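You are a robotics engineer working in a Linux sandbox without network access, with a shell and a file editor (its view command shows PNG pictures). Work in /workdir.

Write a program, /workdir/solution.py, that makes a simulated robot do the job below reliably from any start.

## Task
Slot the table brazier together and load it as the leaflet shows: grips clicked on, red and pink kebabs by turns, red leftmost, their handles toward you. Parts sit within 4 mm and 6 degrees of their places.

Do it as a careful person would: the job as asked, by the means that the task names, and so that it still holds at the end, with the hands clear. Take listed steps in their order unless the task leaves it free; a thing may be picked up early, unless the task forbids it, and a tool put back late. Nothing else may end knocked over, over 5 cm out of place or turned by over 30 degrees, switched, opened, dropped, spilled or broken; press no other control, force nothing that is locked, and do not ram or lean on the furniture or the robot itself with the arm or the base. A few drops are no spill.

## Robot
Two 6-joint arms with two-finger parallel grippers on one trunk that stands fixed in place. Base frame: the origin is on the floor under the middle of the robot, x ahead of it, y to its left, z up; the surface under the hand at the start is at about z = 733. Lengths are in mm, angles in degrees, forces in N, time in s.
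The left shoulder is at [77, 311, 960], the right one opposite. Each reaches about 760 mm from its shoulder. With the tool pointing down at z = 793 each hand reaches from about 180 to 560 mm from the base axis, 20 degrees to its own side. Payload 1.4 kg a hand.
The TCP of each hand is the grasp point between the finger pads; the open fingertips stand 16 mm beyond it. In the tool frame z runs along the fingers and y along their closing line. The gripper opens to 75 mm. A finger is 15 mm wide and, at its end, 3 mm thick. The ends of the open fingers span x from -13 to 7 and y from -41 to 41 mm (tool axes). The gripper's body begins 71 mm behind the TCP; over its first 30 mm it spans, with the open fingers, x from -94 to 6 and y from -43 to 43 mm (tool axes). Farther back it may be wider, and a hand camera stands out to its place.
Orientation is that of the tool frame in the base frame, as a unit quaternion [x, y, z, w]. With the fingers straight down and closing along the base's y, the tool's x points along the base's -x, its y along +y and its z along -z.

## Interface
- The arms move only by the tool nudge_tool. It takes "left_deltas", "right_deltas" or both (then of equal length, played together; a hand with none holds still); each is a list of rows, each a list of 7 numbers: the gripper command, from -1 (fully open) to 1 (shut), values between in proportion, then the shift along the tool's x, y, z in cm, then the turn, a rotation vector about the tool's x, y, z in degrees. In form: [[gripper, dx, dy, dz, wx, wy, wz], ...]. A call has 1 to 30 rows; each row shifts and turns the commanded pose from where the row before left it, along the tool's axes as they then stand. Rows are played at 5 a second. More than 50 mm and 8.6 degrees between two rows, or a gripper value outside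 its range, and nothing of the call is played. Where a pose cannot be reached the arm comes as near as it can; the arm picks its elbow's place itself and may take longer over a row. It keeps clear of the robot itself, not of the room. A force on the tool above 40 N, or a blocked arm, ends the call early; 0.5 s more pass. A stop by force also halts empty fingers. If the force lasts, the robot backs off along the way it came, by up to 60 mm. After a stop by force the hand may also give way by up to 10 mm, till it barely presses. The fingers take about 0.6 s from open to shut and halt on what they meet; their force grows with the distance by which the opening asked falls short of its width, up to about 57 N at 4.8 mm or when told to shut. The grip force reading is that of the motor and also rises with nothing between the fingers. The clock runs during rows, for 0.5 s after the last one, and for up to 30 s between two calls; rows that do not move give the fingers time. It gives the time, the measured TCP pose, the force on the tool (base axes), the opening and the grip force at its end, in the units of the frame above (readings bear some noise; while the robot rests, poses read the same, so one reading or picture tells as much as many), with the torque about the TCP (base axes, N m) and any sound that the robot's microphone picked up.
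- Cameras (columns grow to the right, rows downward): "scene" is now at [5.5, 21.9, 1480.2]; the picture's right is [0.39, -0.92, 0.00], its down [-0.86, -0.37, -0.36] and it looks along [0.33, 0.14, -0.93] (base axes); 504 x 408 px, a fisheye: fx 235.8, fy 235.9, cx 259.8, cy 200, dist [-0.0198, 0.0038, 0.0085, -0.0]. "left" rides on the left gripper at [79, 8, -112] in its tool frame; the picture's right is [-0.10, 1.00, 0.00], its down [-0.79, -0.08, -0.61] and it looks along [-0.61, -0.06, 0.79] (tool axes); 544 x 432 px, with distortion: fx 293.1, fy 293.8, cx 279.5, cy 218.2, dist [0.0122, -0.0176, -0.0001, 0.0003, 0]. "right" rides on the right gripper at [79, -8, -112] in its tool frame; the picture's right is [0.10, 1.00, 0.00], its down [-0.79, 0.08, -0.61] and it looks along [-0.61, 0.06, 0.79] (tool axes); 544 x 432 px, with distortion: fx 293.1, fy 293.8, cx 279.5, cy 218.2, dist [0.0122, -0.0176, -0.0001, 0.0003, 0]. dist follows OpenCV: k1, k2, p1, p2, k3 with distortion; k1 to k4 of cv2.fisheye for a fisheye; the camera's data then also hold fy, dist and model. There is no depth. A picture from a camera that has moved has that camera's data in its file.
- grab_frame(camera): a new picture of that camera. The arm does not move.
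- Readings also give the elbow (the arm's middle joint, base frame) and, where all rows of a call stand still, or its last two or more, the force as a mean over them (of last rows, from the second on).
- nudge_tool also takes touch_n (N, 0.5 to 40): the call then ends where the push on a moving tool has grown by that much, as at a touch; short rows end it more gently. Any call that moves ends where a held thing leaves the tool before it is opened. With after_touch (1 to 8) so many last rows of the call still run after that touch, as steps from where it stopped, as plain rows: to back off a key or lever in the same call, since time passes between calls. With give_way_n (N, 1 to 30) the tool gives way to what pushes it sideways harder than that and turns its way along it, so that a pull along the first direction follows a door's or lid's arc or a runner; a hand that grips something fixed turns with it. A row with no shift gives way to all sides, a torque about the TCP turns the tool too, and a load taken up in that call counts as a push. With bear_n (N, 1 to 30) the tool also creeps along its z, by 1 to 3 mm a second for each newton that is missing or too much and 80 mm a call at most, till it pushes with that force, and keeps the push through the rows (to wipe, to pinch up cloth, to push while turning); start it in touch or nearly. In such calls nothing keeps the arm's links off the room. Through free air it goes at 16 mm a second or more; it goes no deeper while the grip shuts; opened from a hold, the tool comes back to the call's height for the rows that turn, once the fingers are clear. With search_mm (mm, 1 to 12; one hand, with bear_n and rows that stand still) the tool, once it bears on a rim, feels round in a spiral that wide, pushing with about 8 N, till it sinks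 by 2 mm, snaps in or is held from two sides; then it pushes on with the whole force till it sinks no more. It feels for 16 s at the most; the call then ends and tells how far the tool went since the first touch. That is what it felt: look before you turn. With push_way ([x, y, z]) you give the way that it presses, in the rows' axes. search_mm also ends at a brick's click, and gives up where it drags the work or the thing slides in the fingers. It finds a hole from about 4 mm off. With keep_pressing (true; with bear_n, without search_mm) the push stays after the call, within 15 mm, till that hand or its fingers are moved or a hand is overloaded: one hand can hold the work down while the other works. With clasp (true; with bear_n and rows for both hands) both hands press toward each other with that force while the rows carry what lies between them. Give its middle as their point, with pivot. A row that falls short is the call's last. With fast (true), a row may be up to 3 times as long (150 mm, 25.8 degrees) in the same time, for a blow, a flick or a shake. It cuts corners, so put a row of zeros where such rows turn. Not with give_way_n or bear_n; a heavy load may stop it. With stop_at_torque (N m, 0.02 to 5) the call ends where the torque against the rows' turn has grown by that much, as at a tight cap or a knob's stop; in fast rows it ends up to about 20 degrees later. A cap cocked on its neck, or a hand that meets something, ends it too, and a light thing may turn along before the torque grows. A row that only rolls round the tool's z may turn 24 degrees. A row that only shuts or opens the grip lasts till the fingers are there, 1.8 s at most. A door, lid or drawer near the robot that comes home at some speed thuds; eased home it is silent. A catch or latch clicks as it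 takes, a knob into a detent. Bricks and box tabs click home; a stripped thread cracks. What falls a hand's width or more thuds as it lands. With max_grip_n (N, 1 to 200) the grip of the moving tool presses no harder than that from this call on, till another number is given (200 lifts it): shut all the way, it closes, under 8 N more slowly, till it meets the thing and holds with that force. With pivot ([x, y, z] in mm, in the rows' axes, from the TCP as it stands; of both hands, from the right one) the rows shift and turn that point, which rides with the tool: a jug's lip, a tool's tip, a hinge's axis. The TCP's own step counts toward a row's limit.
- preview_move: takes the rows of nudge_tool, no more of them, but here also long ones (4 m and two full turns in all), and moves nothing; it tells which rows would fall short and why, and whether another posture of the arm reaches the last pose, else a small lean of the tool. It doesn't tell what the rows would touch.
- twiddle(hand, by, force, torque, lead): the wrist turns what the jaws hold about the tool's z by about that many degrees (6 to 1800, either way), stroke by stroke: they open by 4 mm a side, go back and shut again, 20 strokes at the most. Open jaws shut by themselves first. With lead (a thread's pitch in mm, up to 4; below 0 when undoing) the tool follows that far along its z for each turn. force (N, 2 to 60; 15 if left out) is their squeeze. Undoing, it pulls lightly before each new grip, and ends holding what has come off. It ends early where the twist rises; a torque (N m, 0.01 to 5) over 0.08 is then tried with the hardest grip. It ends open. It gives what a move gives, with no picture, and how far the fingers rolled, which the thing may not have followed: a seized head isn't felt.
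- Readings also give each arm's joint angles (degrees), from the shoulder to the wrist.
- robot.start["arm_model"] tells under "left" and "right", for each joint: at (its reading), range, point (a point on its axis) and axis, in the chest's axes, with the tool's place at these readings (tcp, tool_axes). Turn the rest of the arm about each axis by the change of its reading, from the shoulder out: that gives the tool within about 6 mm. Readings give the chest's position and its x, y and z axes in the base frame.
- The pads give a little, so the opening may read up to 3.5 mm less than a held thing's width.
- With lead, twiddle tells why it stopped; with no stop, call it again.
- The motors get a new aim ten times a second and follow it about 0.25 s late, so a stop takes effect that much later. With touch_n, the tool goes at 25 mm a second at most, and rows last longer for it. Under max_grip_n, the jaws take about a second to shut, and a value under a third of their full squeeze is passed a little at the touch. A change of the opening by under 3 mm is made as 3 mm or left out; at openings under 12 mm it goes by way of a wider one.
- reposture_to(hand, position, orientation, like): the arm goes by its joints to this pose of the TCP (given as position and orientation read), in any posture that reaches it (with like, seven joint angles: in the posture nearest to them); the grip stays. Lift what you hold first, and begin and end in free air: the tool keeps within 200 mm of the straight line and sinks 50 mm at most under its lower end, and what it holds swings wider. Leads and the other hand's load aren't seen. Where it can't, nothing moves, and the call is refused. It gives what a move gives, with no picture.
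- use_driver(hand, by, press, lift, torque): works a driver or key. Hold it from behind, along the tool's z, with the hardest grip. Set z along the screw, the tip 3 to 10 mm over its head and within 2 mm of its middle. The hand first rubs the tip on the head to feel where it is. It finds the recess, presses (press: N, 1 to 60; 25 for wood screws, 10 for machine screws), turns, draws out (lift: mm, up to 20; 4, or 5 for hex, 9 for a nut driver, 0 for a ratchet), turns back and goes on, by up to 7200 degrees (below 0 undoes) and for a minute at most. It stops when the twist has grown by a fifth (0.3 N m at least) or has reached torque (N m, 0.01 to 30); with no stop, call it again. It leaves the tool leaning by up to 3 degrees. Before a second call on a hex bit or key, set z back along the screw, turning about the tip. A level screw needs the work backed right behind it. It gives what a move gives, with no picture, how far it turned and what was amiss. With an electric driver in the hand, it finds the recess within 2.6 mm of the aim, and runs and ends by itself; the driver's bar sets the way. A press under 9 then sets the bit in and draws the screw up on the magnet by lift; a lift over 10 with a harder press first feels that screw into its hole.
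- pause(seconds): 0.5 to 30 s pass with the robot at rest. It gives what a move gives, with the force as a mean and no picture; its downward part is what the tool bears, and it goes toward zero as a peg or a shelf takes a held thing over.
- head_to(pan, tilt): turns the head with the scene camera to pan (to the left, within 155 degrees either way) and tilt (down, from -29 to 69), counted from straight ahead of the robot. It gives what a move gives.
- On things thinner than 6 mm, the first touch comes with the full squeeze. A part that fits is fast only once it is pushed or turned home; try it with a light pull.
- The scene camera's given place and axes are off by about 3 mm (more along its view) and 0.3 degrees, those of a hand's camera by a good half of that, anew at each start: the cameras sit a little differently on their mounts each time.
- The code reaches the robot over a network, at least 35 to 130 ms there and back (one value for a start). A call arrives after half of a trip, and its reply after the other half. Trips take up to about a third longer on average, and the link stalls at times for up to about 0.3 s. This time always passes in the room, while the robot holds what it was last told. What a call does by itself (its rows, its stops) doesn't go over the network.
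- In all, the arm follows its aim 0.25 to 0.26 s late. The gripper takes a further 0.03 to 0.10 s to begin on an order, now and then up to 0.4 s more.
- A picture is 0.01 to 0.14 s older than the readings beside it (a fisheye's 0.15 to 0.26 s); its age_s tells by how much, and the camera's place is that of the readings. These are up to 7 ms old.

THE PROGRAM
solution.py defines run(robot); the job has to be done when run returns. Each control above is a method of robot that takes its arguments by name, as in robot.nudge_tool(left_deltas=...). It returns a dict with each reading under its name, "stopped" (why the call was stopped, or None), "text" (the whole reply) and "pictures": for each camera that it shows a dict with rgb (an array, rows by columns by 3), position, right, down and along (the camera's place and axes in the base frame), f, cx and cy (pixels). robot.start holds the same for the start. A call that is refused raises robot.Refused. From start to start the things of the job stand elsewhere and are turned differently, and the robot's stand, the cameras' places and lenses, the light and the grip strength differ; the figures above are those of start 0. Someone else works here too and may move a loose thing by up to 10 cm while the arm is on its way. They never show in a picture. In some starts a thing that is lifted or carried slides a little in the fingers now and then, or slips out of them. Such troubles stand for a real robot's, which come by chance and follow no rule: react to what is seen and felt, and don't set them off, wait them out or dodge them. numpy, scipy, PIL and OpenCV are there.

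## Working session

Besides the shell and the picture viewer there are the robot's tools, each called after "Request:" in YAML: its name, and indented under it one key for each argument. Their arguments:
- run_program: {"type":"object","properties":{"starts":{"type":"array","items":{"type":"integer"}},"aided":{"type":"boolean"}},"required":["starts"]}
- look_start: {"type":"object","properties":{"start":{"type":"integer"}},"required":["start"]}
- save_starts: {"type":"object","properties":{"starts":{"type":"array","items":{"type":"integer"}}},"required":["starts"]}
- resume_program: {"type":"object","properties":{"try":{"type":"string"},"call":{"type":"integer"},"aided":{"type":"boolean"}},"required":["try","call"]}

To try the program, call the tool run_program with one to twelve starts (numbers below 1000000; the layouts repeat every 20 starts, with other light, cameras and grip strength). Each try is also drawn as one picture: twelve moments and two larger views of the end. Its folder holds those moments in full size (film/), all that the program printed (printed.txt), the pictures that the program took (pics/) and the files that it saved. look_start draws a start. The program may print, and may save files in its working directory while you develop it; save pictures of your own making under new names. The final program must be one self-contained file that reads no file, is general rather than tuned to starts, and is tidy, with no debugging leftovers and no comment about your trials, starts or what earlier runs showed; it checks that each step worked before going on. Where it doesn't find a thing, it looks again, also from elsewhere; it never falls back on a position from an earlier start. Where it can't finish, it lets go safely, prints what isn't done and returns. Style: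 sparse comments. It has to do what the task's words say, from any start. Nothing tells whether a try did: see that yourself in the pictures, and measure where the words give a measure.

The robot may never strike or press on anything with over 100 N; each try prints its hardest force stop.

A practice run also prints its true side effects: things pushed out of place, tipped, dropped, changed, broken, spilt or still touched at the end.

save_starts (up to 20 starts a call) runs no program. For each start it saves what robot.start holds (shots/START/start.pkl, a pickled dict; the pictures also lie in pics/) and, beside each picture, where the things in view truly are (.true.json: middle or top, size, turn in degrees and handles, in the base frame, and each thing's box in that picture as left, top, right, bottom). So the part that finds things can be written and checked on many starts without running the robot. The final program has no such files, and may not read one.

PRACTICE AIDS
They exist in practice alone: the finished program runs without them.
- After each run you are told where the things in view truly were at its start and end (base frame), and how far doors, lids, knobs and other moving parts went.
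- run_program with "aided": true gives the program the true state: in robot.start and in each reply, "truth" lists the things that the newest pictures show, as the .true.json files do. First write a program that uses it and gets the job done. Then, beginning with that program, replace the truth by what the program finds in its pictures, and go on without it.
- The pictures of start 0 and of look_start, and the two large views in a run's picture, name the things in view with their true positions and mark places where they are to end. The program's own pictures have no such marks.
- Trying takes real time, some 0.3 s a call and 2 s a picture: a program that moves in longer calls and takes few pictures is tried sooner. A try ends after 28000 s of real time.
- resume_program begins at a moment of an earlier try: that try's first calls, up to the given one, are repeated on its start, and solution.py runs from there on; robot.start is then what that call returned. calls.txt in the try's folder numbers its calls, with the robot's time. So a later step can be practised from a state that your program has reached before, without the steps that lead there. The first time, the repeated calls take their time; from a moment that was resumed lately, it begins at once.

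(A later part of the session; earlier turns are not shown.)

View /workdir/v/o.png

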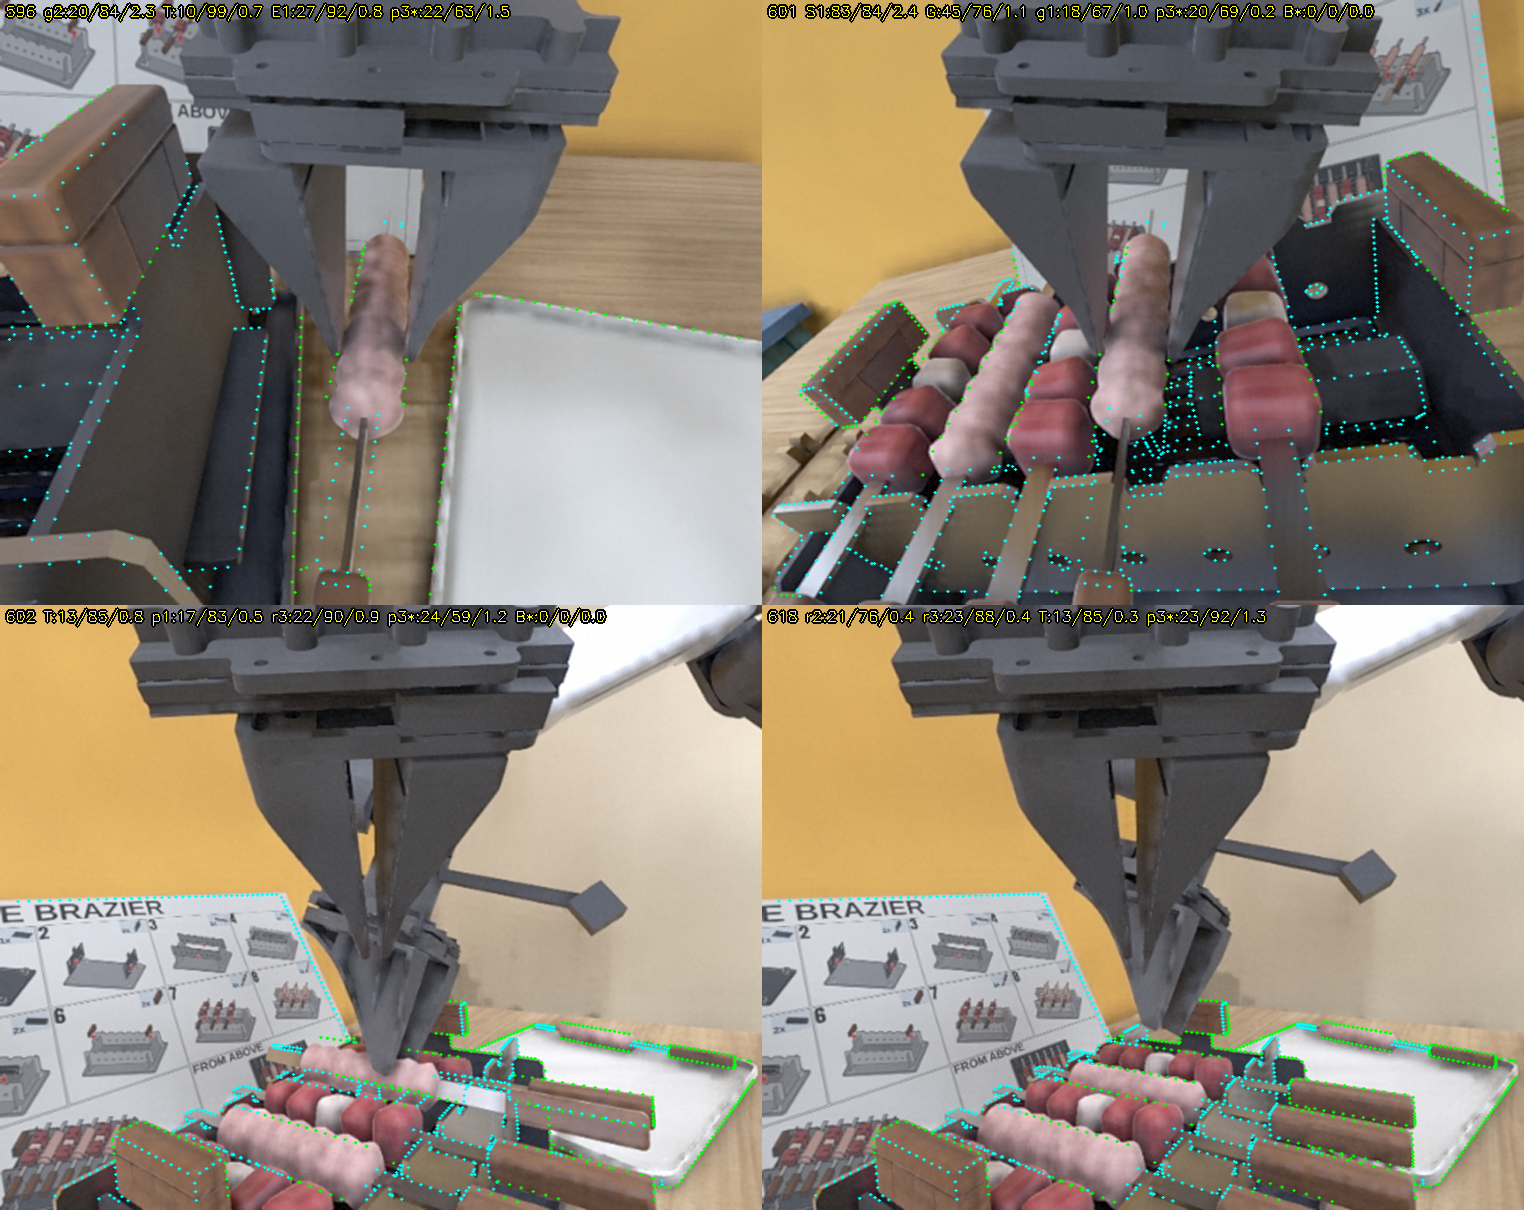

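```bash
cd /workdir; sed -n '/^def recall/,$p' src/e_search.py; cat src/g_looking.py; sed -n 1,88p src/b_shapes.py
```

```text
def recall(belief, shots, name):
    """Fits a thing in earlier pictures of the hands' cameras. Returns the share of its edges that agree."""
    now, fits = belief.joints, []
    for shot in [shot for shot in shots[::-1] if shot.view.camera in HANDS] * 2:
        belief.joints = shot.joints
        fits.append(fit(belief, shot.view, [name], 0.5))
    belief.joints, fits = now, fits[len(fits) // 2:]
    return sum(f.quality * f.seen for f in fits) / (sum(f.seen for f in fits) + 10)


def place_leaning(belief, shots, name, kind, rng, near=None, likely=()):
    """Enters a thing at the likely or proposed pose whose edges agree best with the pictures. Returns how well."""
    belief.things.pop(name, None)
    trials = []

    def agreement(T):
        trial = copy.deepcopy(belief)
        enter(trial, name, kind, T, 5, True)
        trials.append((recall(trial, shots, name), trial))
        TRIALS.append((trial.pose(name), trials[-1][0]))  # DEV
        return trials[-1][0]

    for T in [*likely, *propose_leaning(belief, shots, kind, rng, near)[:4]]:
        if agreement(T) > (0.55 if near is None else 0.75):
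            break
    if kind == "side_plate":
        # A row of notches also fits fairly well one notch farther along.
        for T in max(trials, key=lambda trial: trial[0])[1].pose(name) @ shift(x=[38, -38]):
            agreement(T)
    return adopt_best(belief, trials)
TRIALS=[]  # DEV


def place_end_plates(belief, shots, names, rng):
    """Enters the end plates, each in turn with the other one known. Returns how well each agrees."""
    agreement = dict.fromkeys(names, 0.0)
    for name in names * len(names):
        if agreement[name] < 0.55:
            agreement[name] = place_leaning(belief, shots, name, "end_plate", rng)
    return agreement


def pocket_side(belief, shot, name):
    """Above 0 if a grip's pocket, or the seams round it, show on the side where it is believed to be, else below."""
    T = inv(shot.pose) @ belief.pose(name)
    _, front, top = unit(inv(T)[:3, 3] - (0, 0, 13))

    def patch(xs, ys, zs):
        points = np.stack(np.meshgrid(xs, ys, zs, indexing="ij"), -1).squeeze()
        return sample(shot.view.log, shot.view.project(carry(T, points))).mean(-1).T

    def seams(face):
        return np.ptp(face[:15, 13:26].mean(0)) + np.ptp(face[:15, -26:-13].mean(0)) + np.ptp(face[23:34].mean(1))

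    face = patch(np.arange(-25, 25.1, 0.5), 6.1 * np.sign(front), np.arange(2, 24.1, 0.5))
    end = patch(np.arange(-11, 11.1), np.arange(-5, 5.1, 0.5), 13 + 12.6 * np.sign(top)).mean(1)
    mouth = ramp(min(end[:7].max(), end[-7:].max()) - end[5:-5].min(), 0.3, 1)
    return ramp(abs(front), 0.3, 0.7) * (seams(face) - seams(face[::-1])) - top * mouth


def settle_grip(belief, shots, name):
    """Enters a grip standing or lying, whichever the pictures bear out. Returns whether they leave no doubt."""
    T, trials = belief.pose(name), []
    low = carry(T, SHAPES["grip"].corners)[:, 2].min()
    standing = shift(*carry(T, [(0, 0, 13)])[0, :2], low if low > TABLE + 3 else TABLE) @ turn("z", heading(T))
    for rest in (standing, standing @ shift(0, 13, 6.1) @ turn("x", 90)):
        trial = copy.deepcopy(belief)
        enter(trial, name, "grip", rest, 6)
        agreement = recall(trial, shots, name)
        pocket = np.mean([pocket_side(trial, shot, name) for shot in shots])
        score = agreement + min(abs(pocket), 0.5) / 3
        trials.append(SimpleNamespace(pose=trial.pose(name), score=score, pocket=pocket))
    best = max(trials, key=lambda trial: trial.score)
    GRIPS[:] = [(round(t.score, 2), round(t.pocket, 2)) for t in trials]  # DEV
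    lead = abs(trials[0].score - trials[1].score)
    if best.score < 0.5 or lead < 0.12 or best is trials[1] and abs(best.pocket) < 0.2:
        return False
    enter(belief, name, "grip", best.pose @ shift(z=26) @ turn("y", 180) if best.pocket < -0.2 else best.pose, 1.5)
    return True
GRIPS=[]  # DEV
from f_motion import *  # DEV
def note(*words): pass  # DEV


# ---------------------------------------------------------------- looking

LANDMARKS = ("base", "grate", "briquette", "end_plate", "side_plate", "grip", "tray", "red_kebab", "pink_kebab")


def centre(belief, name):
    return carry(belief.pose(name), [belief.shape(name).middle])[0]


def viewpoints(belief, hand, targets, distances, rng, count=500):
    """Random tool poses from which the hand's camera sees one of the points past the fingers."""
    targets = np.atleast_2d(targets)
    targets = targets[rng.integers(len(targets), size=count)]
    way = targets - shoulder(hand)
    joints = np.zeros((count, 6))
    joints[:, 0] = np.arctan2(way[:, 1], way[:, 0]) / DEG
    joints[:, 3:] = rng.uniform((25, -45, -105), (105, 45, 105), (count, 3))
    tools = forward(hand, joints)
    rays = unit(np.c_[rng.uniform(-0.38, -0.1, count), rng.uniform(-0.2, 0.2, count), np.ones(count)])
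    seen = CAMERA_PLACE[hand] + rays * rng.uniform(*distances, (count, 1))
    tools[:, :3, 3] = targets - np.einsum("nij,nj->ni", tools[:, :3, :3], seen)
    joints, spare = belief.solve(hand, tools)
    return joints[spare > 6]


def doubt_after(belief, view, names, H, root):
    """Log volume of the uncertainty of H x that a picture of these things would leave."""
    information = np.eye(root.shape[1])
    E = visible_edges(belief, view, names)
    if E is not None:
        J = np.einsum("nk,nkr->nr", E.across, linearise(belief, view, E, root)[1])
        information += (J.T * E.count * np.where(norm(E.contrast) > 0, 0.5, 0.15) / E.sigma ** 2) @ J
    A = H @ root
    return np.linalg.slogdet(A @ np.linalg.solve(information, A.T) + 0.04 * np.eye(len(H)))[1] / 2


class Watcher(Rig):
    """Keeps the belief true to the pictures."""

    def __init__(self, robot):
        super().__init__(robot)
        self.rng, self.calibrated = np.random.default_rng(0), set()

    def slack(self, name):
        """How a thing may have moved unnoticed, and about which pose."""
        seated = self.belief.things[name].parent
        return ([2, 2, 3, 2, 2, 2] if seated else [6, 6, 0.3, 0.3, 0.3, 4]), shift(*centre(self.belief, name))

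    def explain(self, view, focus=(), extra=3):
        """Fits the things in focus and a few others. Returns the fits by name, and how well they agree."""
        B, names = self.belief, self.belief.named(*LANDMARKS)
        E = visible_edges(B, view, names)
        weight = np.zeros(len(names)) if E is None else np.bincount(
            E.owner, E.count * np.where(norm(E.contrast) > 0, 1, 0.3), len(names))
        others = [names[k] for k in np.argsort(-weight) if weight[k] > 6 and names[k] not in focus]
        anchors = [name for name in others if B.things[name].parent not in HANDS]
        if anchors and B.spread(view.key, anchors[0])[3:].max() > 1.0:
            fit(B, view, anchors[:6])
        fits = {name: track(B, view, name) for name in others[:extra]}
        fits.update({name: track(B, view, name, self.slack(name)) for name in focus})
        telling = [(f.quality, f.seen) for name, f in fits.items() if B.things[name].parent != view.camera]
        quality, seen = np.array(telling + [(0.75, 5)]).T
        return fits, quality @ seen / seen.sum()

    def observe(self, camera, focus=(), extra=3):
        """Takes a picture and explains it, if need be by an error of the arms. Returns the fits by name."""
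        self.view = self.picture(camera)
        B, view = self.belief, self.view
        if camera in HANDS and not B.held(camera) and B.spread(view.key, camera)[1] > 0.12:
            fit(B, view, [camera])
        before = copy.deepcopy(B)
        fits, agreement = self.explain(view, focus, extra)
        arms = {camera, *(B.things[name].parent for name in focus)} & self.calibrated
        for size in (0.25, 1.0) * bool(arms):
            if agreement < 0.72:
                best = copy.deepcopy(vars(B))
                vars(B).update(copy.deepcopy(vars(before)))
                for hand in arms:
                    B.doubt_arm(hand, size)
                refits, better = self.explain(view, focus, extra)
                note("doubt", arms, round(agreement, 2), round(better, 2), better > max(agreement + 0.08, 0.7), size, *[B.value(h, "quirk") for h in arms])  # DEV
                if better > max(agreement + 0.08, 0.7):
                    fits, agreement = refits, better
                    for found in fits.values():
                        found.moved = True
                else:
                    vars(B).update(best)
        return fits

    def aim_camera(self, hand, targets, names, H, distances=(230, 330), margin=35.0, tries=14):
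        """Takes the hand to where a picture of the named things tells most about H x."""
        B = self.belief
        joints = viewpoints(B, hand, targets, distances, self.rng)[:90]
        if len(joints):
            joints = joints[clearance(B, hand, B.true_tool(hand, joints), reach=margin + 5) >= margin][:tries]
        variance, axes = np.linalg.eigh(B.P)
        root, here, costs = axes * np.sqrt(np.maximum(variance, 0)), B.joints[hand], []
        for candidate in joints:
            B.joints[hand] = candidate
            costs.append(doubt_after(B, self.lens[hand], names, H, root) + 0.25 * effort(hand, here, candidate))
        B.joints[hand] = here
        for k in np.argsort(costs)[:3]:
            if plan_path(B, hand, joints[k], 0.75 * margin) is not None:
                self.travel(hand, joints[k], 0.75 * margin)
                return True
        return False

    def calibrate(self, hand, views=6):
        """Learns how the arm's readings err, from views of the things on its side of the table."""
        B = self.belief
        names = B.named(*LANDMARKS)
        targets = [centre(B, n) for n in names if (centre(B, n)[1] - 30) * SIDE[hand] > -120]
        H = np.vstack([np.eye(len(B.x))[B.blocks[hand, part]] / np.c_[ARM_ERRORS[part]] * 6
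                       for part in ("zero", "sag", "stand")])
        for k in range(views):
            wary = B.spread(hand)[3:].max() > 1.0
            if self.aim_camera(hand, targets, names, H, (330, 400) if wary else (230, 340), 80 if wary else 45):
                self.observe(hand, extra=6)
        self.park(hand)


COUNTS = dict(leaflet=1, tray=1, base=1, grate=1, rack=1, side_plate=2, red_kebab=3, pink_kebab=3, briquette=2, grip=2,
              end_plate=2)
KINDS = {kind + (str(k + 1) if count > 1 else ""): kind for kind, count in COUNTS.items() for k in range(count)}
TALLEST = TABLE + 132


class Finder(Watcher):
    """Finds the things that the belief lacks."""

    def __init__(self, robot):
        super().__init__(robot)
        self.inspected, self.tumbled, self.origin, self.fallen = set(), set(), {}, {}

    def missing(self, *kinds):
        return [name for name, kind in KINDS.items() if kind in kinds and name not in self.belief.things]

    def forget(self, name):
        self.belief.things.pop(name, None)
        self.inspected.discard(name)

    def give_up_on(self, name):
        """Keeps only a note of where the thing was last."""
        self.fallen[name] = self.belief.pose(name)
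        self.tumbled.add(name)
        self.forget(name)

    def overview(self, pan):
        self.take(self.robot.head_to(pan=pan, tilt=58))
        B = self.belief
        self.view = self.picture("scene")
        for name in B.named("base", "tray"):
            track(B, self.view, name, ([45, 45, 0.3, 0.2, 0.2, 10], shift(*centre(B, name))))
        shot, spots = Snapshot(B, self.view), table_spots(150, TABLE)
        if not B.things:
            B.front = np.percentile(spots[shot.lookup(shot.like, spots, channel=WOOD) > 0.6, 0], 1) - 8
        for name in B.named("grate", "briquette", "grip", "red_kebab", "pink_kebab", "end_plate"):
            if B.things[name].parent is None and is_gone(B, shot, name):
                self.forget(name)
        note("fills", *FILLS); FILLS.clear()  # DEV
        return shot

    def glance(self, points, shots, distances, steep=0.8):
        """Adds a picture of the points by a free hand, from a side that the earlier ones were not taken from."""
        B, options, target = self.belief, [], points.mean(0)
        seen = unit(np.array([B.mounts["scene"][:3, 3]] + [shot.pose[:3, 3] for shot in shots]) - target)
        for hand in [hand for hand in HANDS if not B.held(hand) and target[1] * SIDE[hand] > -150]:
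            lens, joints = self.lens[hand], viewpoints(B, hand, target, distances, self.rng, 800)[:200]
            if len(joints):
                tools = B.true_tool(hand, joints)
                cameras = tools @ B.mounts[hand]
                uv = lens.project(carry(inv(cameras), points))
                shown = (lens.inside(uv, 15) > sample(silhouette(B, lens, B.pose(lens.key), [hand], 8), uv)).mean(1)
                ways = unit(cameras[:, :3, 3] - target)
                novelty = np.minimum(np.arccos((ways @ seen.T).max(1)) / DEG, 25)
                costs = 2 * effort(hand, B.joints[hand], joints) - novelty - 80 * shown - target[1] * SIDE[hand] / 10
                costs += 12 * np.maximum(steep - ways[:, 2], 0) / (1 - steep)
                clear = clearance(B, hand, tools, ignore=[OTHER[hand]]) > 30
                options += [(cost, hand, j) for cost, j in zip(costs[clear], joints[clear])]
        for _, hand, joints in sorted(options, key=lambda option: option[0])[:5]:
            if not B.held(OTHER[hand]):
                self.park(OTHER[hand])
            if plan_path(B, hand, joints) is not None:
                self.travel(hand, joints)
                self.observe(hand, extra=4)
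                shots.append(Snapshot(B, self.view))
                return True
        return False

    def spot_all(self, shot):
        for name, kind in KINDS.items():
            if name not in self.belief.things and kind != "end_plate":
                spot(self.belief, shot, name, "racked_sides" if kind == "rack" else kind, self.rng)

    def find_end_plates(self, overview):
        """These may stand, lie or lean, also on one another; it takes several views to tell."""
        B, names, shots = self.belief, self.missing("end_plate"), []
        spots = table_spots(B.front + 20, TABLE + 40)
        dark = overview.lookup(cv2.erode(overview.evidence(B), square(3)), spots, channel=DARK) > 0.5
        if dark.sum() < 15:
            dark = norm(spots - centre(B, "rack") - (130, 0, 0)) < 120
        for views in (4, 3):
            for name in names:
                self.forget(name)
            for _ in range(views):
                self.glance(self.rng.choice(spots[dark], 60), shots, (300, 420))
            agreement = place_end_plates(B, shots or [overview], names, self.rng)
            note("end plates", agreement); TRIALS.clear()  # DEV
            if min(agreement.values()) > 0.42:
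                break
        self.inspected |= {name for name in names if agreement[name] > 0.33}

    def inspect(self, name):
        """Settles from near whether a grip stands or lies, and which side its pocket is on."""
        B, shots = self.belief, []
        for _ in range(3):
            if not self.glance(carry(B.pose(name), B.shape(name).corners), shots, (190, 250)):
                break
            if len(shots) > 1 and settle_grip(B, shots, name):
                note("pocket", name, GRIPS)  # DEV
                return self.inspected.add(name)
            note("unsure", name, GRIPS)  # DEV
        raise Lost(name)

    @contextlib.contextmanager
    def keeping_high(self):
        """Parks the hands, and from then on keeps them above whatever may stand on the table unseen."""
        B = self.belief
        try:
            B.floor = TABLE if B.things else TALLEST
            for hand in HANDS:
                self.park(hand)
            B.floor = TALLEST
            yield
        finally:
            B.floor = TABLE

    def find_fallen(self, name):
        """Looks from above around where a thing was last, and where the head's camera has since taken it to be.
        It may have landed on anything, in any pose."""
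        B, kind = self.belief, KINDS[name]
        guesses = [self.fallen[name]] + [B.pose(name)] if name in B.things else [self.fallen[name]]
        last, guess = (carry(T, [SHAPES[kind].middle])[0] for T in (guesses[0], guesses[-1]))
        likely, shots = guesses[1:], []
        if name in self.origin and norm((self.origin[name] - guesses[0])[:2, 3]) < 100:
            likely.append(self.origin[name])
        with self.keeping_high():
            self.shut_free_hands()
            for near, views in ((guess if norm(guess - last) < 400 else last, 3), (last, 2)):
                self.forget(name)
                for _ in range(views):
                    points = np.c_[circle(SHAPES[kind].radius / 2 + 60, 12, *near[:2]), [TABLE + 40] * 12]
                    self.glance(points, shots, (280, 380), 0.93)
                agreement = place_leaning(B, shots, name, kind, self.rng, near, likely) if shots else 0
                note("fallen", name, near, len(shots), *[f"{to_vector(T).round()} {a:.2f}" for T, a in TRIALS]); TRIALS.clear()  # DEV
                if agreement > 0.66 - 0.03 * len(shots):
                    return self.inspected.update([name] * (kind == "end_plate"))
        self.forget(name)

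    def search(self, *kinds):
        """Looks over the table by the head's camera, and for missing things of these kinds also by the hands'."""
        B, plain = self.belief, set(kinds) - {"end_plate"}
        with self.keeping_high():
            for pan in (0, 25, -25):
                if pan == 0 or self.missing(*plain):
                    shots = [self.overview(pan)]
                    self.spot_all(shots[0])
            if "tray" in B.things and "rack" in B.things:
                B.fence = np.array([min(B.pose("tray")[1, 3] - 380, -600), B.pose("rack")[1, 3] + 450])
            for hand in sorted(set(HANDS) - self.calibrated, reverse=True):
                self.calibrate(hand)
                self.calibrated.add(hand)
            if self.missing(*kinds):
                self.shut_free_hands()
            for y, x in zip(*grid((330, 0, -330), (320, 600))):
                if self.missing(*plain) and self.glance(np.c_[circle(120, 12, x, y), [TABLE] * 12], shots, (360, 440)):
                    self.spot_all(shots.pop())
            if self.missing(*set(kinds) - plain):
                self.find_end_plates(shots[0])

    def shut_free_hands(self):
        for hand in HANDS:
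            if not self.belief.held(hand):
                self.jaws(hand, 4)
from a_geometry import *  # DEV


# ---------------------------------------------------------------- shapes

# Log brightness, log red/green and log green/blue, relative to the table top.
WOOD, DARK, BROWN, RED, PINK, WHITE, ANY = range(7)
COLOURS = np.array([[0, 0, 0], [-0.8, -0.18, -0.33], [-0.4, 0.11, -0.04], [-0.45, 0.5, -0.3], [0.15, 0.05, -0.26],
                    [0.12, -0.18, -0.27], [0, 0, 0]])
UPRIGHT = turn("x", 90)
LENGTHWISE = frame((0, 1, 0), (0, 0, 1), (1, 0, 0))


class Shape:
    """Convex solids, for collisions and hiding, and the edges that a camera can see."""

    def __init__(self):
        self.solids, self.lines, self.slack = [], [], 0.35

    def solid(self, points, colour):
        self.solids.append((np.asarray(points, float), colour))

    def block(self, xs, ys, zs, colour, edges=False):
        self.solid(list(itertools.product(xs, ys, zs)), colour)
        if edges:
            self.prism([(xs[0], ys[0]), (xs[1], ys[0]), (xs[1], ys[1]), (xs[0], ys[1])], zs, colour)

    def line(self, a, b, normals, colour, widths=(99, 99)):
        self.lines.append((np.array(a, float), np.array(b, float), unit(normals), widths, colour, self.slack))

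    def prism(self, outline, span, colour, at=np.eye(4), solid=False, ends=(0, 1), face=99, creases=True):
        """Edges of an outline, drawn out along z of `at`. The material lies to the left of the outline."""
        a = np.array(outline, float)
        loops = [carry(at, np.c_[a, np.full(len(a), z)]) for z in span]
        step = np.roll(loops[0], -1, 0) - loops[0]
        axis, depth = at[:3, 2], span[1] - span[0]
        out = unit(np.cross(step, axis))
        for i in range(len(a)):
            for end in ends:
                self.line(loops[end][i], loops[end][i] + step[i], (out[i], axis * (2 * end - 1)), colour,
                          (depth, face))
            if depth > 6:
                self.line(loops[0][i], loops[1][i], (out[i - 1], out[i]), colour,
                          norm(step[[i - 1, i]]) * creases)
        if solid:
            self.solid(np.vstack(loops), colour)

    def finish(self, spacing=12.0):
        self.hulls = [hull(points.tobytes(), spacing) for points, _ in self.solids]
        self.planes = np.vstack([planes for planes, _ in self.hulls])
        self.counts = np.array([len(planes) for planes, _ in self.hulls])
        self.colours = np.array([colour for _, colour in self.solids])
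        self.skin = np.vstack([skin for _, skin in self.hulls])
        self.corners = np.vstack([points for points, _ in self.solids])
        self.middle = (self.corners.min(0) + self.corners.max(0)) / 2
        self.radius = norm(self.corners - self.middle).max()
        rows = []
        for k, (a, b, normals, widths, colour, slack) in enumerate(self.lines):
            length = norm(b - a)
            n = int(np.clip(length / 3, 1, 6 + length / 10))
            rows += [np.r_[a + (b - a) * (i + 0.75) / (n + 0.5), (b - a) / length, normals.ravel(), widths,
                           length / n, colour, k + slack / 10] for i in range(n)]
        self.samples = np.array(rows).reshape(-1, 17)
        return self


@functools.lru_cache(maxsize=4000)
def hull(raw, spacing):
    """Face planes of a convex solid, and points spread over its edges and faces."""
    points = np.frombuffer(raw).reshape(-1, 3)
    convex = ConvexHull(points)
    planes = convex.equations[np.unique(convex.equations.round(3), axis=0, return_index=True)[1]]
    skin = [points]
    pairs = {tuple(sorted(pair)) for face in convex.simplices for pair in itertools.combinations(face, 2)}
    for i, j in sorted(pairs):
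        faces = (np.abs(points[[i, j]] @ planes[:, :3].T + planes[:, 3]) < 0.05).all(0).sum()
        n = int(norm(points[i] - points[j]) / (spacing if faces > 1 else 2 * spacing))
        skin.append(np.linspace(points[i], points[j], n + 2)[1:-1])
    skin = np.vstack(skin)
    extra = skin[len(points):]
    extra = extra[np.unique((extra / (0.6 * spacing)).round(), axis=0, return_index=True)[1]]
    return planes, np.vstack([points, extra])


def mirrored(half):
    return half + [(-x, z) for x, z in half[::-1]]
```

```bash
cd /workdir; cat src/d_vision.py; grep -n "SHAPES\[" src/*.py | cut -c1-150
```

```text
from c_belief import *  # DEV


# ---------------------------------------------------------------- vision

TO_RGB = np.array([[1, 1, 1], [2 / 3, -1 / 3, -1 / 3], [1 / 3, 1 / 3, -2 / 3]])
TO_COLOUR = np.linalg.inv(TO_RGB)
# Brightness, hue and saturation, weighted so that shadows count for little.
METRIC = np.array([[0.8, 0, 0], [0, 4.5, 0.8], [0, -2.25, 1.6]])
TO_FEATURE = (TO_COLOUR @ METRIC).astype(np.float32)


def sample(image, uv):
    flat = np.asarray(uv, np.float32).reshape(-1, 2)
    maps = np.pad(flat, ((0, -len(flat) % 1024), (0, 0))).reshape(-1, 1024, 2)
    out = cv2.remap(image, maps, None, cv2.INTER_LINEAR, borderMode=cv2.BORDER_REPLICATE)
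    return out.reshape(-1, *image.shape[2:])[:len(flat)].reshape(uv.shape[:-1] + image.shape[2:])


class View:
    """One picture with its lens."""

    def __init__(self, camera, picture):
        self.camera, self.key = camera, (camera, "mount")
        self.rgb = np.ascontiguousarray(picture["rgb"], np.float32)
        self.log = np.log(self.rgb + 8)
        self.features = self.log @ TO_FEATURE
        self.size = np.array(self.rgb.shape[1::-1])
        self.focal = np.array([picture["f"], picture.get("fy", picture["f"])], float)
        self.centre = np.array([picture["cx"], picture["cy"]], float)
        self.dist = np.r_[picture.get("dist", []), np.zeros(5)]
        self.fisheye = "fish" in str(picture.get("model"))

    def project(self, X):
        """Pixels of points given in the camera's frame."""
        k = self.dist
        if self.fisheye:
            r = np.maximum(norm(X[..., :2]), 1e-6)
            t = np.minimum(np.arctan2(r, X[..., 2]), 1.5)
            xy = X[..., :2] * (t * (1 + k[0] * t ** 2 + k[1] * t ** 4 + k[2] * t ** 6 + k[3] * t ** 8) / r)[..., None]
        else:
            x, y = np.moveaxis(np.clip(X[..., :2] / np.maximum(X[..., 2:], 1e-3), -50, 50), -1, 0)
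            r = np.minimum(x * x + y * y, 2)
            f = 1 + k[0] * r + k[1] * r ** 2 + k[4] * r ** 3
            xy = np.stack([x * f + 2 * k[2] * x * y + k[3] * (r + 2 * x * x),
                           y * f + 2 * k[3] * x * y + k[2] * (r + 2 * y * y)], -1)
        return xy * self.focal + self.centre

    def inside(self, uv, border=5):
        return ((uv > border) & (uv < self.size - 1 - border)).all(-1)


def cast(belief, camera, eye, points, skip=(), grow=1.5):
    """For rays from the eye through the points: where each enters and leaves each solid (1 is the point)."""
    names = [n for n in list(belief.things) + list(HANDS) if n not in skip]
    S = belief.solids(names)
    pad = np.repeat(np.where(np.isin(S.owners, HANDS), grow, -0.3), S.counts)
    room = (pad - S.planes @ np.r_[eye, 1]).astype(np.float32)
    slope = (points - eye).astype(np.float32) @ S.planes[:, :3].T.astype(np.float32)
    t = room / np.where(np.abs(slope) < 1e-6, np.float32(1e-6), slope)
    enter = np.maximum.reduceat(np.where(slope <= -1e-6, t, np.float32(-1e6)), S.starts, 1)
    leave = np.minimum.reduceat(np.where(slope > -1e-6, t, np.float32(1e6)), S.starts, 1)
    hit = (enter < leave) & (leave > 0)
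    if camera in HANDS:
        hit[:, np.flatnonzero(S.owners == camera)[belief.shape(camera).body:]] = False
    return np.where(hit, enter, np.inf), leave, S


def behind_arms(belief, camera, eye, points):
    balls = np.vstack([arm_spheres(hand, belief.pose(hand)) for hand in HANDS if hand != camera]) - eye
    rays = unit(points - eye)
    along = np.clip(rays @ balls.T, 0, norm(points - eye)[:, None])
    return (norm(along[..., None] * rays[:, None] - balls) < np.resize(ARM_RADII, len(balls))).any(1)


def visible_edges(belief, view, names):
    """Points on the things' edges that the camera should see, with the contrast expected across each."""
    if not names:
        return None
    C = belief.pose(view.key)
    eye, rows = C[:3, 3], []
    for k, name in enumerate(names):
        T, s = belief.pose(name), belief.shape(name).samples
        X = carry(T, s[:, :3])
        along, n1, n2 = (s[:, i:i + 3] @ T[:3, :3].T for i in (3, 6, 9))
        ray, scale = unit(eye - X), view.focal[0] / norm(eye - X)
        f1, f2 = (n1 * ray).sum(1), (n2 * ray).sum(1)
        crease = (f1 > 0) & (f2 > 0)
        keep = np.where(crease, np.minimum(f1 * s[:, 12], f2 * s[:, 13]) * scale > 3, np.maximum(f1, f2) > 0)
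        keep &= view.inside(view.project(carry(inv(C), X))) & (np.abs((along * ray).sum(1)) < 0.97)
        rows.append(np.c_[s, X, along, n1 + n2, scale, crease, np.full(len(s), k)][keep])
    rows = np.vstack(rows)
    if not len(rows):
        return None
    X, owner = rows[:, 17:20], rows[:, 28].astype(int)
    enter, leave, S = cast(belief, view.camera, eye, X)
    depth = norm(X - eye)[:, None]
    own = S.owners == np.array(names)[owner][:, None]
    ahead = (enter - 1) * depth < -1.0
    blocking = ahead & ~(own & (((1 - leave) * depth < 1) & ((leave - enter) * depth < 8)
                                | np.isin(S.owners, HANDS)))
    behind = np.where(ahead | (own & ((enter - 1) * depth < 5)), np.inf, enter)
    to_table = (TABLE - eye[2]) / np.minimum(X[:, 2] - eye[2], -1e-6)
    foot = eye + (X - eye) * to_table[:, None]
    ground = np.where((np.abs(foot[:, 0] - 530) < 320) & (np.abs(foot[:, 1]) < 650), WOOD, ANY)
    backdrop = np.where(behind.min(1) < to_table, S.colours[behind.argmin(1)], ground)
    colour = rows[:, 15].astype(int)
    contrast = (COLOURS[backdrop] - COLOURS[colour]) @ METRIC
    contrast[(rows[:, 27] > 0) | (backdrop == ANY) | (colour == ANY) | (norm(contrast) < 0.4)] = 0
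    keep = ~blocking.any(1) & ~behind_arms(belief, view.camera, eye, X)
    if not keep.any():
        return None
    rows, X, owner = rows[keep], X[keep], owner[keep]
    uv = view.project(carry(inv(C), X))
    tangent = view.project(carry(inv(C), X + rows[:, 20:23])) - uv
    across = unit(tangent)[:, ::-1] * (1, -1)
    across *= np.where(((view.project(carry(inv(C), X + rows[:, 23:26])) - uv) * across).sum(1) < 0, -1, 1)[:, None]
    pixels = norm(tangent) * rows[:, 14]
    line = np.unique(owner * 10000 + rows[:, 16], return_inverse=True)[1]
    length = np.bincount(line, pixels)[line]
    count = pixels / length * np.minimum(length / 10, np.sqrt(length / 10))
    return SimpleNamespace(names=names, owner=owner, local=rows[:, :3], across=across, contrast=contrast[keep],
                           count=count, sigma=np.hypot(0.4, rows[:, 16] % 1 * 10 * rows[:, 26]), uv=uv)


def linearise(belief, view, E, basis):
    """Pixels of the edge points, and their derivatives along the columns of a basis of the state."""
    C, camera = belief.locate(view.key)
    uv, D = np.zeros((len(E.owner), 2)), np.zeros((len(E.owner), 2, basis.shape[1]))
    for k, name in enumerate(E.names):
        mine = E.owner == k
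        if mine.any():
            T, G = belief.locate(name)
            X = carry(inv(C) @ T, E.local[mine])
            twist = adjoint(inv(C)) @ (G - camera) @ basis
            uv[mine] = view.project(X)
            lens = np.stack([view.project(X + 0.1 * e) - uv[mine] for e in np.eye(3)], -1) * 10
            D[mine] = lens @ (twist[:3] + DEG * np.cross(twist[3:].T, X[:, None]).transpose(0, 2, 1))
    return uv, D


def rough_matches(view, E, uv, D):
    """Annealed random search for steps that lay the edges on the picture's; the best few that differ."""
    rng = np.random.default_rng(0)
    _, reach, axes = np.linalg.svd(D.reshape(-1, D.shape[2]) / np.sqrt(len(uv)), full_matrices=False)
    if reach[0] < 1.0:
        return np.zeros((1, D.shape[2]))
    axes, reach = axes[reach > 0.5][:8], reach[reach > 0.5][:8]
    weight = E.count * np.where(norm(E.contrast) > 0, 1, 0.6)
    pick = np.searchsorted(np.cumsum(weight), (np.arange(200) + 0.5) * weight.sum() / 200)
    pick, times = np.unique(pick, return_counts=True)
    weight = times / 200 * min(weight.sum(), 40) * 1.5
    move = (D[pick] @ axes.T).astype(np.float32).reshape(-1, len(axes))
    signed, way = norm(E.contrast[pick]) > 0, (unit(E.contrast[pick]) / 0.35).astype(np.float32)
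    scale = float(np.clip(reach[0] / 3, 1.3, 7))
    z = rng.normal(size=(int(np.clip(60 * np.prod(1 + reach / scale), 400, 9000)), len(axes))) * 1.25
    z[0] = 0
    while True:
        soft = cv2.GaussianBlur(view.features, (0, 0), scale * 0.55)
        at = uv[pick].astype(np.float32) + (z.astype(np.float32) @ move.T).reshape(len(z), -1, 2)
        off = (E.across[pick] * scale).astype(np.float32)
        step = sample(soft, at + off) - sample(soft, at - off)
        fit = np.tanh(np.where(signed, np.einsum("pnc,nc->pn", step, way),
                               np.sqrt(np.einsum("pnc,pnc->pn", step, step)) / 0.35))
        z = z[np.argsort(0.35 * (z ** 2).sum(1) - fit @ weight)]
        best = []
        while len(z) and len(best) < 30:
            best.append(z[0])
            z = z[norm((z - z[0]) * reach) > (2.0 if scale == 1 else 0.8 * scale)]
        if scale == 1:
            return np.array(best[:4]) @ axes
        scale = max(scale / 1.45, 1)
        z = np.repeat(best, 8 + 120 // np.arange(2, len(best) + 2), 0)
        z = np.vstack([best, z + rng.normal(size=z.shape) * np.minimum(scale / reach / 2, 0.6)])


def find_peaks(view, E, uv):
    """Offsets and strengths of the picture's edges across each model edge."""
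    t = np.arange(-6, 6.01, 0.5)
    along = E.across[:, ::-1] * (1, -1)
    at = uv[:, None] + t[:, None] * E.across[:, None]
    profile = sum(sample(view.rgb, at + s * along[:, None]) for s in (-1.5, -0.5, 0.5, 1.5)) / 4
    slope = (profile[:, 3:] - profile[:, :-3]) / (profile.mean(1, keepdims=True) + 12) @ TO_FEATURE
    signed = (norm(E.contrast) > 0)[:, None]
    r = np.where(signed, (slope * unit(E.contrast)[:, None]).sum(2), norm(slope))
    a, b, c = r[:, :-2], r[:, 1:-1], r[:, 2:]
    offset = t[1:-4] + 0.75 + 0.25 * (a - c) / np.minimum(a - 2 * b + c, -1e-6)
    strength = np.clip((b - np.where(signed, 0.04, 0.07)) / np.maximum(0.15, 0.7 * b.max(1, keepdims=True)), 0, 1)
    peak = (b > a) & (b >= c)
    return np.where(peak, offset, 99), np.where(peak, strength, 0)


def refine(belief, view, E, start, basis, z):
    """Robust least squares from one rough match."""
    for widths in ((1.8, 1.5, 1.3), (1.3, 1.1, 1.0), (1.0, 0.9, 0.9)):
        belief.x = start + basis @ z
        if widths[0] > 1.5:
            E = visible_edges(belief, view, E.names) or E
        uv, D = linearise(belief, view, E, basis)
        J = np.einsum("nk,nkr->nr", E.across, D)
        offset, strength = find_peaks(view, E, uv)
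        origin, index = z, np.arange(len(uv))
        for width in widths:
            miss = offset - (J @ (z - origin))[:, None]
            match = strength / (1 + (miss / (width * E.sigma[:, None] / 0.6)) ** 2) ** 2
            best = match.argmax(1)
            weight = match[index, best] * E.count / E.sigma ** 2
            information = np.eye(len(z)) + (J.T * weight) @ J
            z = np.linalg.solve(information, (J.T * weight) @ (offset[index, best] + J @ origin))
    agree = (np.minimum(2 * strength, 1) * (np.abs(miss) < 2 * E.sigma[:, None])).max(1)
    share = E.count * np.where(norm(E.contrast) > 0, 1, 0.5)
    close = (agree + match[index, best]) @ share / share.sum() / 2
    return SimpleNamespace(z=z, spread=np.linalg.inv(information), seen=E.count.sum(), close=close,
                           quality=agree @ share / share.sum())


def fit(belief, view, names, least=0.55):
    """Lays the things' edges on the picture and updates the belief if they agree."""
    E = visible_edges(belief, view, names)
    if E is None or E.count.sum() < 3:
        return SimpleNamespace(ok=False, moved=False, seen=0.0, quality=0.0, step=0.0)
    H = np.vstack([belief.relative(name, view.key)[1] for name in names])
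    variance, axes = np.linalg.eigh(H @ belief.P @ H.T)
    basis = belief.P @ H.T @ (axes[:, variance > 1e-6] / np.sqrt(variance[variance > 1e-6]))
    start, seen = belief.x.copy(), E.count.sum()
    matches = rough_matches(view, E, *linearise(belief, view, E, basis))
    modes = [refine(belief, view, E, start, basis, z) for z in matches]
    score = np.array([min(10 + 1.5 * seen, 70) * m.close * min(m.seen / seen, 1) ** 0.3 - m.z @ m.z / 2 for m in modes])
    best, odds = modes[score.argmax()], np.exp(score - score.max())
    best.step, best.moved = norm(best.z), False
    best.ok = best.quality > least and best.step < 6.5
    belief.x = start + basis @ best.z * best.ok
    if best.ok:
        doubt = sum(p * np.outer(m.z - best.z, m.z - best.z) for p, m in zip(odds / odds.sum(), modes))
        belief.P -= basis @ (np.eye(len(best.z)) - best.spread - doubt) @ basis.T
    return best


def track(belief, view, name, slack=None):
    """Fits a thing where it is believed to be and, if that agrees badly, with more freedom."""
    before = belief.x.copy(), belief.P.copy()
    tight = fit(belief, view, [name])
    if slack is None or tight.seen < 8 or tight.quality > 0.78:
        return tight
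    after = belief.x, belief.P
    belief.x, belief.P = before
    belief.loosen(name, *slack)
    loose = fit(belief, view, [name])
    if loose.ok and loose.quality > tight.quality + 0.1 and loose.seen > 0.6 * tight.seen:
        loose.moved = True
        return loose
    belief.x, belief.P = after
    return tight
src/c_belief.py:137:        return SHAPES[self.things[name].kind]
src/e_search.py:144:    s, total = SHAPES[kind].samples.astype(np.float32), 0
src/e_search.py:147:        rays = unit(carry(inv(poses), shot.pose[None, :3, 3])[:, 0] - SHAPES[kind].middle).astype(np.float32)
src/e_search.py:254:    points = SHAPES[kind].skin if fallen else outline(kind)[0]
src/e_search.py:287:    angle = far / SHAPES[kind].radius / DEG
src/e_search.py:289:    belief.loosen(name, sigma, shift(*carry(T, [SHAPES[kind].middle])[0]))
src/e_search.py:393:    low = carry(T, SHAPES["grip"].corners)[:, 2].min()
src/g_looking.py:247:        last, guess = (carry(T, [SHAPES[kind].middle])[0] for T in (guesses[0], guesses[-1]))
src/g_looking.py:256:                    points = np.c_[circle(SHAPES[kind].radius / 2 + 60, 12, *near[:2]), [TABLE + 40] * 12]
src/h_grasps.py:102:        hand, own = hand_shape("left", g.opening), carry(inv(g.pose @ shift(z=g.push)), SHAPES[kind].skin)
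src/h_grasps.py:104:        return body > 1 and inside(SHAPES[kind], carry(g.pose, hand.skin)).min() > 0.2
src/h_grasps.py:127:    height = carry(T, SHAPES[kind].corners)[:, 2].min() - TABLE
src/j_job.py:181:        return distance_to(self.belief, self.strays(), carry(path, SHAPES[place.stage.kind].skin), 5).min() > 4
src/j_job.py:260:            swept = inside(SHAPES["base"], carry(inv(T), points[free] * (1, 1, 0) + (TABLE + 6) * UP)).min(1)
```

```bash
cd /workdir/dev; cat show.py; cat hook.py; sed -n '/^def enter/,/^def recall/p' ../src/e_search.py
```

```text
# show.py RUN n1 n2 ... [-s scale] [-c cols] [-b (prior)] [-r raw]
from draw import *
import pickle,sys,glob
a=sys.argv[1:]; opt=lambda k,d:(type(d)(a.pop(a.index(k)+1)),a.remove(k))[0] if k in a else d
sc=opt('-s',1.0); cols=opt('-c',3); crop=opt('-x',''); flags=[x for x in a if x[0]=='-']; a=[x for x in a if x[0]!='-']
run=sorted(glob.glob(f'/workdir/runs/*{a[0]}*'))[-1]; ims=[]
for n in a[1:]:
    c,p,b0,B,txt=pickle.load(open(f'{run}/obs/{n}.pk','rb'))
    if '-b' in flags: B=pickle.loads(b0)
    from hook import up; up(B)
    if '-r' in flags: B.things={'x':SimpleNamespace(kind='grip',parent=None,local=np.eye(4))}; B.renew(('x',),[1]*6)
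    ims.append(overlay(B,View(c,p),list(B.things),scale=sc,text=f'{n} {txt}',crop=[int(x) for x in crop.split(',')] if crop else None))
sheet(ims,min(cols,len(ims)),'/workdir/v/o.png')
import sys,os,time,pickle; sys.path[:0]=['/workdir/src','/workdir/dev']
import d_vision, g_looking
from draw import *
from rec import Recorder
np.set_printoptions(precision=1,suppress=True,linewidth=170)
LOG=None; T0=time.time()
def log(*a):
    global LOG
    if LOG is None: LOG=open('dev.log','a')
    print(*a,file=LOG,flush=True)
def truth_things(B,truth,sig=1.5,seed=0):
    cnt={}; rng=np.random.default_rng(seed)
    for t in truth:
        k,T=true_pose(t); sg=[sig,sig,.3,.1,.1,1]
        if 'plate' in k: sg=[sig,sig,.5,1,.3,1]
        if k in('grate','briquette','grip'): T[2,3]+=TABLE-carry(T,SHAPES[k].corners)[:,2].min()
        if t['tilt']>45: sg=[sig,.5,sig,.5,1,.5] if k=='grip' else [2,2,2,2,2,2]
        if 'kebab' in k:
            sg=[2,sig,.5,3,1,1]; T[2,3]=751.7
        cnt[k]=cnt.get(k,0)+1; n=k if k in('base','grate') else f'{k}{cnt[k]}'; B.put(n,k,T,sg)
        if k=='end_plate' and t['tilt'] in(98,99) and t['centre'][2]<=745: snap(B,n)
    sp=min(B.named('side_plate'),key=lambda n:B.pose(n)[0,3])
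    B.put('rack','rack',shift(*B.pose(sp)[:2,3],TABLE)@turn('z',-90),[1]*6)
    kb=B.named('red_kebab','pink_kebab')
    B.put('tray','tray',shift(*np.mean([carry(B.pose(n),[[-35,0,0]])[0] for n in kb],0)[:2],TABLE)@turn('z',heading(B.pose(kb[0]))),[2,2,.3,.1,.1,1])
    B.fence=np.array([B.pose('tray')[1,3]-380,B.pose('rack')[1,3]+450])
def watch(cls):
    "logs each observation and keeps picture + belief"
    pic,obs=cls.picture,cls.observe
    def picture(s,c):
        s._view=pic(s,c); s._before=pickle.dumps(slim(s.belief)); return s._view
    def observe(s,c,focus=(),*a,**k):
        r=obs(s,c,focus,*a,**k); n=s.robot.n
        txt=' '.join(f"{short(n_)}{'*' if n_ in focus else ''}:{f.seen:.0f}/{f.quality*100:.0f}/{f.step:.1f}" for n_,f in r.items())
        log(f'  [{n}] {c[0].upper()} {txt}')
        v=s._view; os.makedirs('obs',exist_ok=True)
        pickle.dump((c,dict(rgb=v.rgb.astype('u1'),f=v.focal[0],fy=v.focal[1],cx=v.centre[0],cy=v.centre[1],dist=v.dist,model='fish' if v.fisheye else ''),s._before,slim(s.belief),txt),open(f'obs/{n}.pk','wb'))
        return r
    cls.picture,cls.observe=picture,observe
def slim(B):
    import copy; B=copy.copy(B); return B
def short(n): return {'end_':'E','side':'S','grat':'G','briq':'Q','grip':'g','red_':'r','pink':'p','base':'B','tray':'T'}.get(n[:4],n)+(n[-1] if n[-1].isdigit() else '')
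def checkpoint(R,tag=''):
    d={k:v for k,v in R.__dict__.items() if k not in('robot','_view','_before','reply','view','shots')}
    pickle.dump(d,open(f'ck{R.robot.n}.pk','wb')); log(f'CHECKPOINT {R.robot.n} {tag} t={time.time()-T0:.0f}')
def restore(R,run,n):
    R.__dict__.update(pickle.load(open(f'/workdir/runs/{run}/ck{n}.pk','rb'))); R.robot.n=n; up(R.belief); R.take(R.robot.start)
    for p in R.placed.values(): p.__dict__.setdefault('on','base')
    R.missed=[m for m in R.missed if len(m)==3]; R.tumbled|=set(R.fallen)
def state(R,h):
    r=R.reply; return f"lag{R.lag(h)} F{np.array(r[h+'_wrist_force'])} w{r[h+'_grip_width']} gf{r[h+'_gripper_force']} {r['stopped'] or ''}"
def snap(B,name):
    T=B.pose(name); p=T[:3,3]
    W=shift(p[0],p[1],0)@turn('z',heading(T))@turn('x',99.0); W[2,3]+=TABLE-carry(W,B.shape(name).corners)[:,2].min()
    B.put(name,'end_plate',W,[.2]*6); B.loosen(name,[1.5,1.5,0,0,0,1],shift(*carry(W,[(0,0,62)])[0]))
def upgrade(R):
    B=R.belief
    up(B)
def up(B):
    if not hasattr(B,'pressing'): B.pressing=dict.fromkeys(HANDS,0.0)
    if not hasattr(B,'quirky'):
        B.quirky=dict.fromkeys(HANDS,np.zeros(6))
        for h in HANDS: B.renew((h,'quirk'),[.01]*6)
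    return B
def tr(R,key):
    return [(t['centre'],t['yaw'],t['tilt']) for t in R.robot.truth if key in t['name']]

def err(B,n,tr):
    k=B.things[n].kind; T=B.pose(n); c=carry(T,[SHAPES[k].middle])[0]
    ts=[true_pose(t)[1] for t in tr if KIND.get(t['name'])==k]
    if not ts: return ''
    W=min(ts,key=lambda W:norm(carry(W,[SHAPES[k].middle])[0]-c))
    return f"{norm(carry(W,[SHAPES[k].middle])[0]-c):.0f}/{abs(wrap(heading(T)-heading(W),180)):.0f}"+(f"/{np.arccos(np.clip(T[:3,2]@W[:3,2],-1,1))/DEG:.0f}" if k in('grip','end_plate') else '')
def errs(B,tr): return ' '.join(f'{short(n)}:{err(B,n,tr)}' for n in B.things if err(B,n,tr))
def notes():
    for m in ('g_looking','i_handling','j_job'): __import__(m).note=lambda *a:log('   ',*a)
def enter(belief, name, kind, T, far=5.0, leaning=False):
    """Puts a thing into the belief at a pose that is good to about `far`."""
    belief.put(name, kind, T, [0.01] * 6)
    angle = far / SHAPES[kind].radius / DEG
    sigma = [far, far, far, angle, angle, angle] if leaning else [far, far, 0.5, 0.3, 0.3, angle]
    belief.loosen(name, sigma, shift(*carry(T, [SHAPES[kind].middle])[0]))


def lay(belief, name, kind, T):
    """Enters a thing found on the table, or the rack with its two side plates. Returns the names to check."""
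    if kind != "racked_sides":
        enter(belief, name, kind, T)
        return [name]
    if heading(T) > 0:
        T = T @ shift(0, RACK_PITCH) @ turn("z", 180)
    enter(belief, "rack", "rack", shift(z=-RACK_FLOOR) @ T, 14)
    names = ["side_plate1", "side_plate2"]
    for k, name in enumerate(names):
        belief.put(name, "side_plate", shift(0, k * RACK_PITCH, RACK_FLOOR), [3, 0.7, 0.5, 1, 0.2, 0.4], "rack")
        belief.attach(name, None)
    return names


def adopt_best(belief, trials):
    """Makes the belief the one with the best score. Returns that score."""
    score, best = max(trials, key=lambda trial: trial[0], default=(0.0, belief))
    vars(belief).update(vars(best))
    return score


def adopt(belief, view, name, kind, candidates):
    """Enters a thing at the candidate pose whose edges agree best with the picture. Returns whether any did."""
    trials = []
    for T, fill in candidates:
        trial = copy.deepcopy(belief)
        score = fill + fit(trial, view, lay(trial, name, kind, T), 0.45).quality
        trials += [(score, trial)] * int(score > 0.85)
        if score > 1.4:
            break
    return adopt_best(belief, trials) > 0


def spot(belief, shot, name, kind, rng):
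    return adopt(belief, shot.view, name, kind, propose(belief, shot, kind, rng)[:4])


def recall(belief, shots, name):
```

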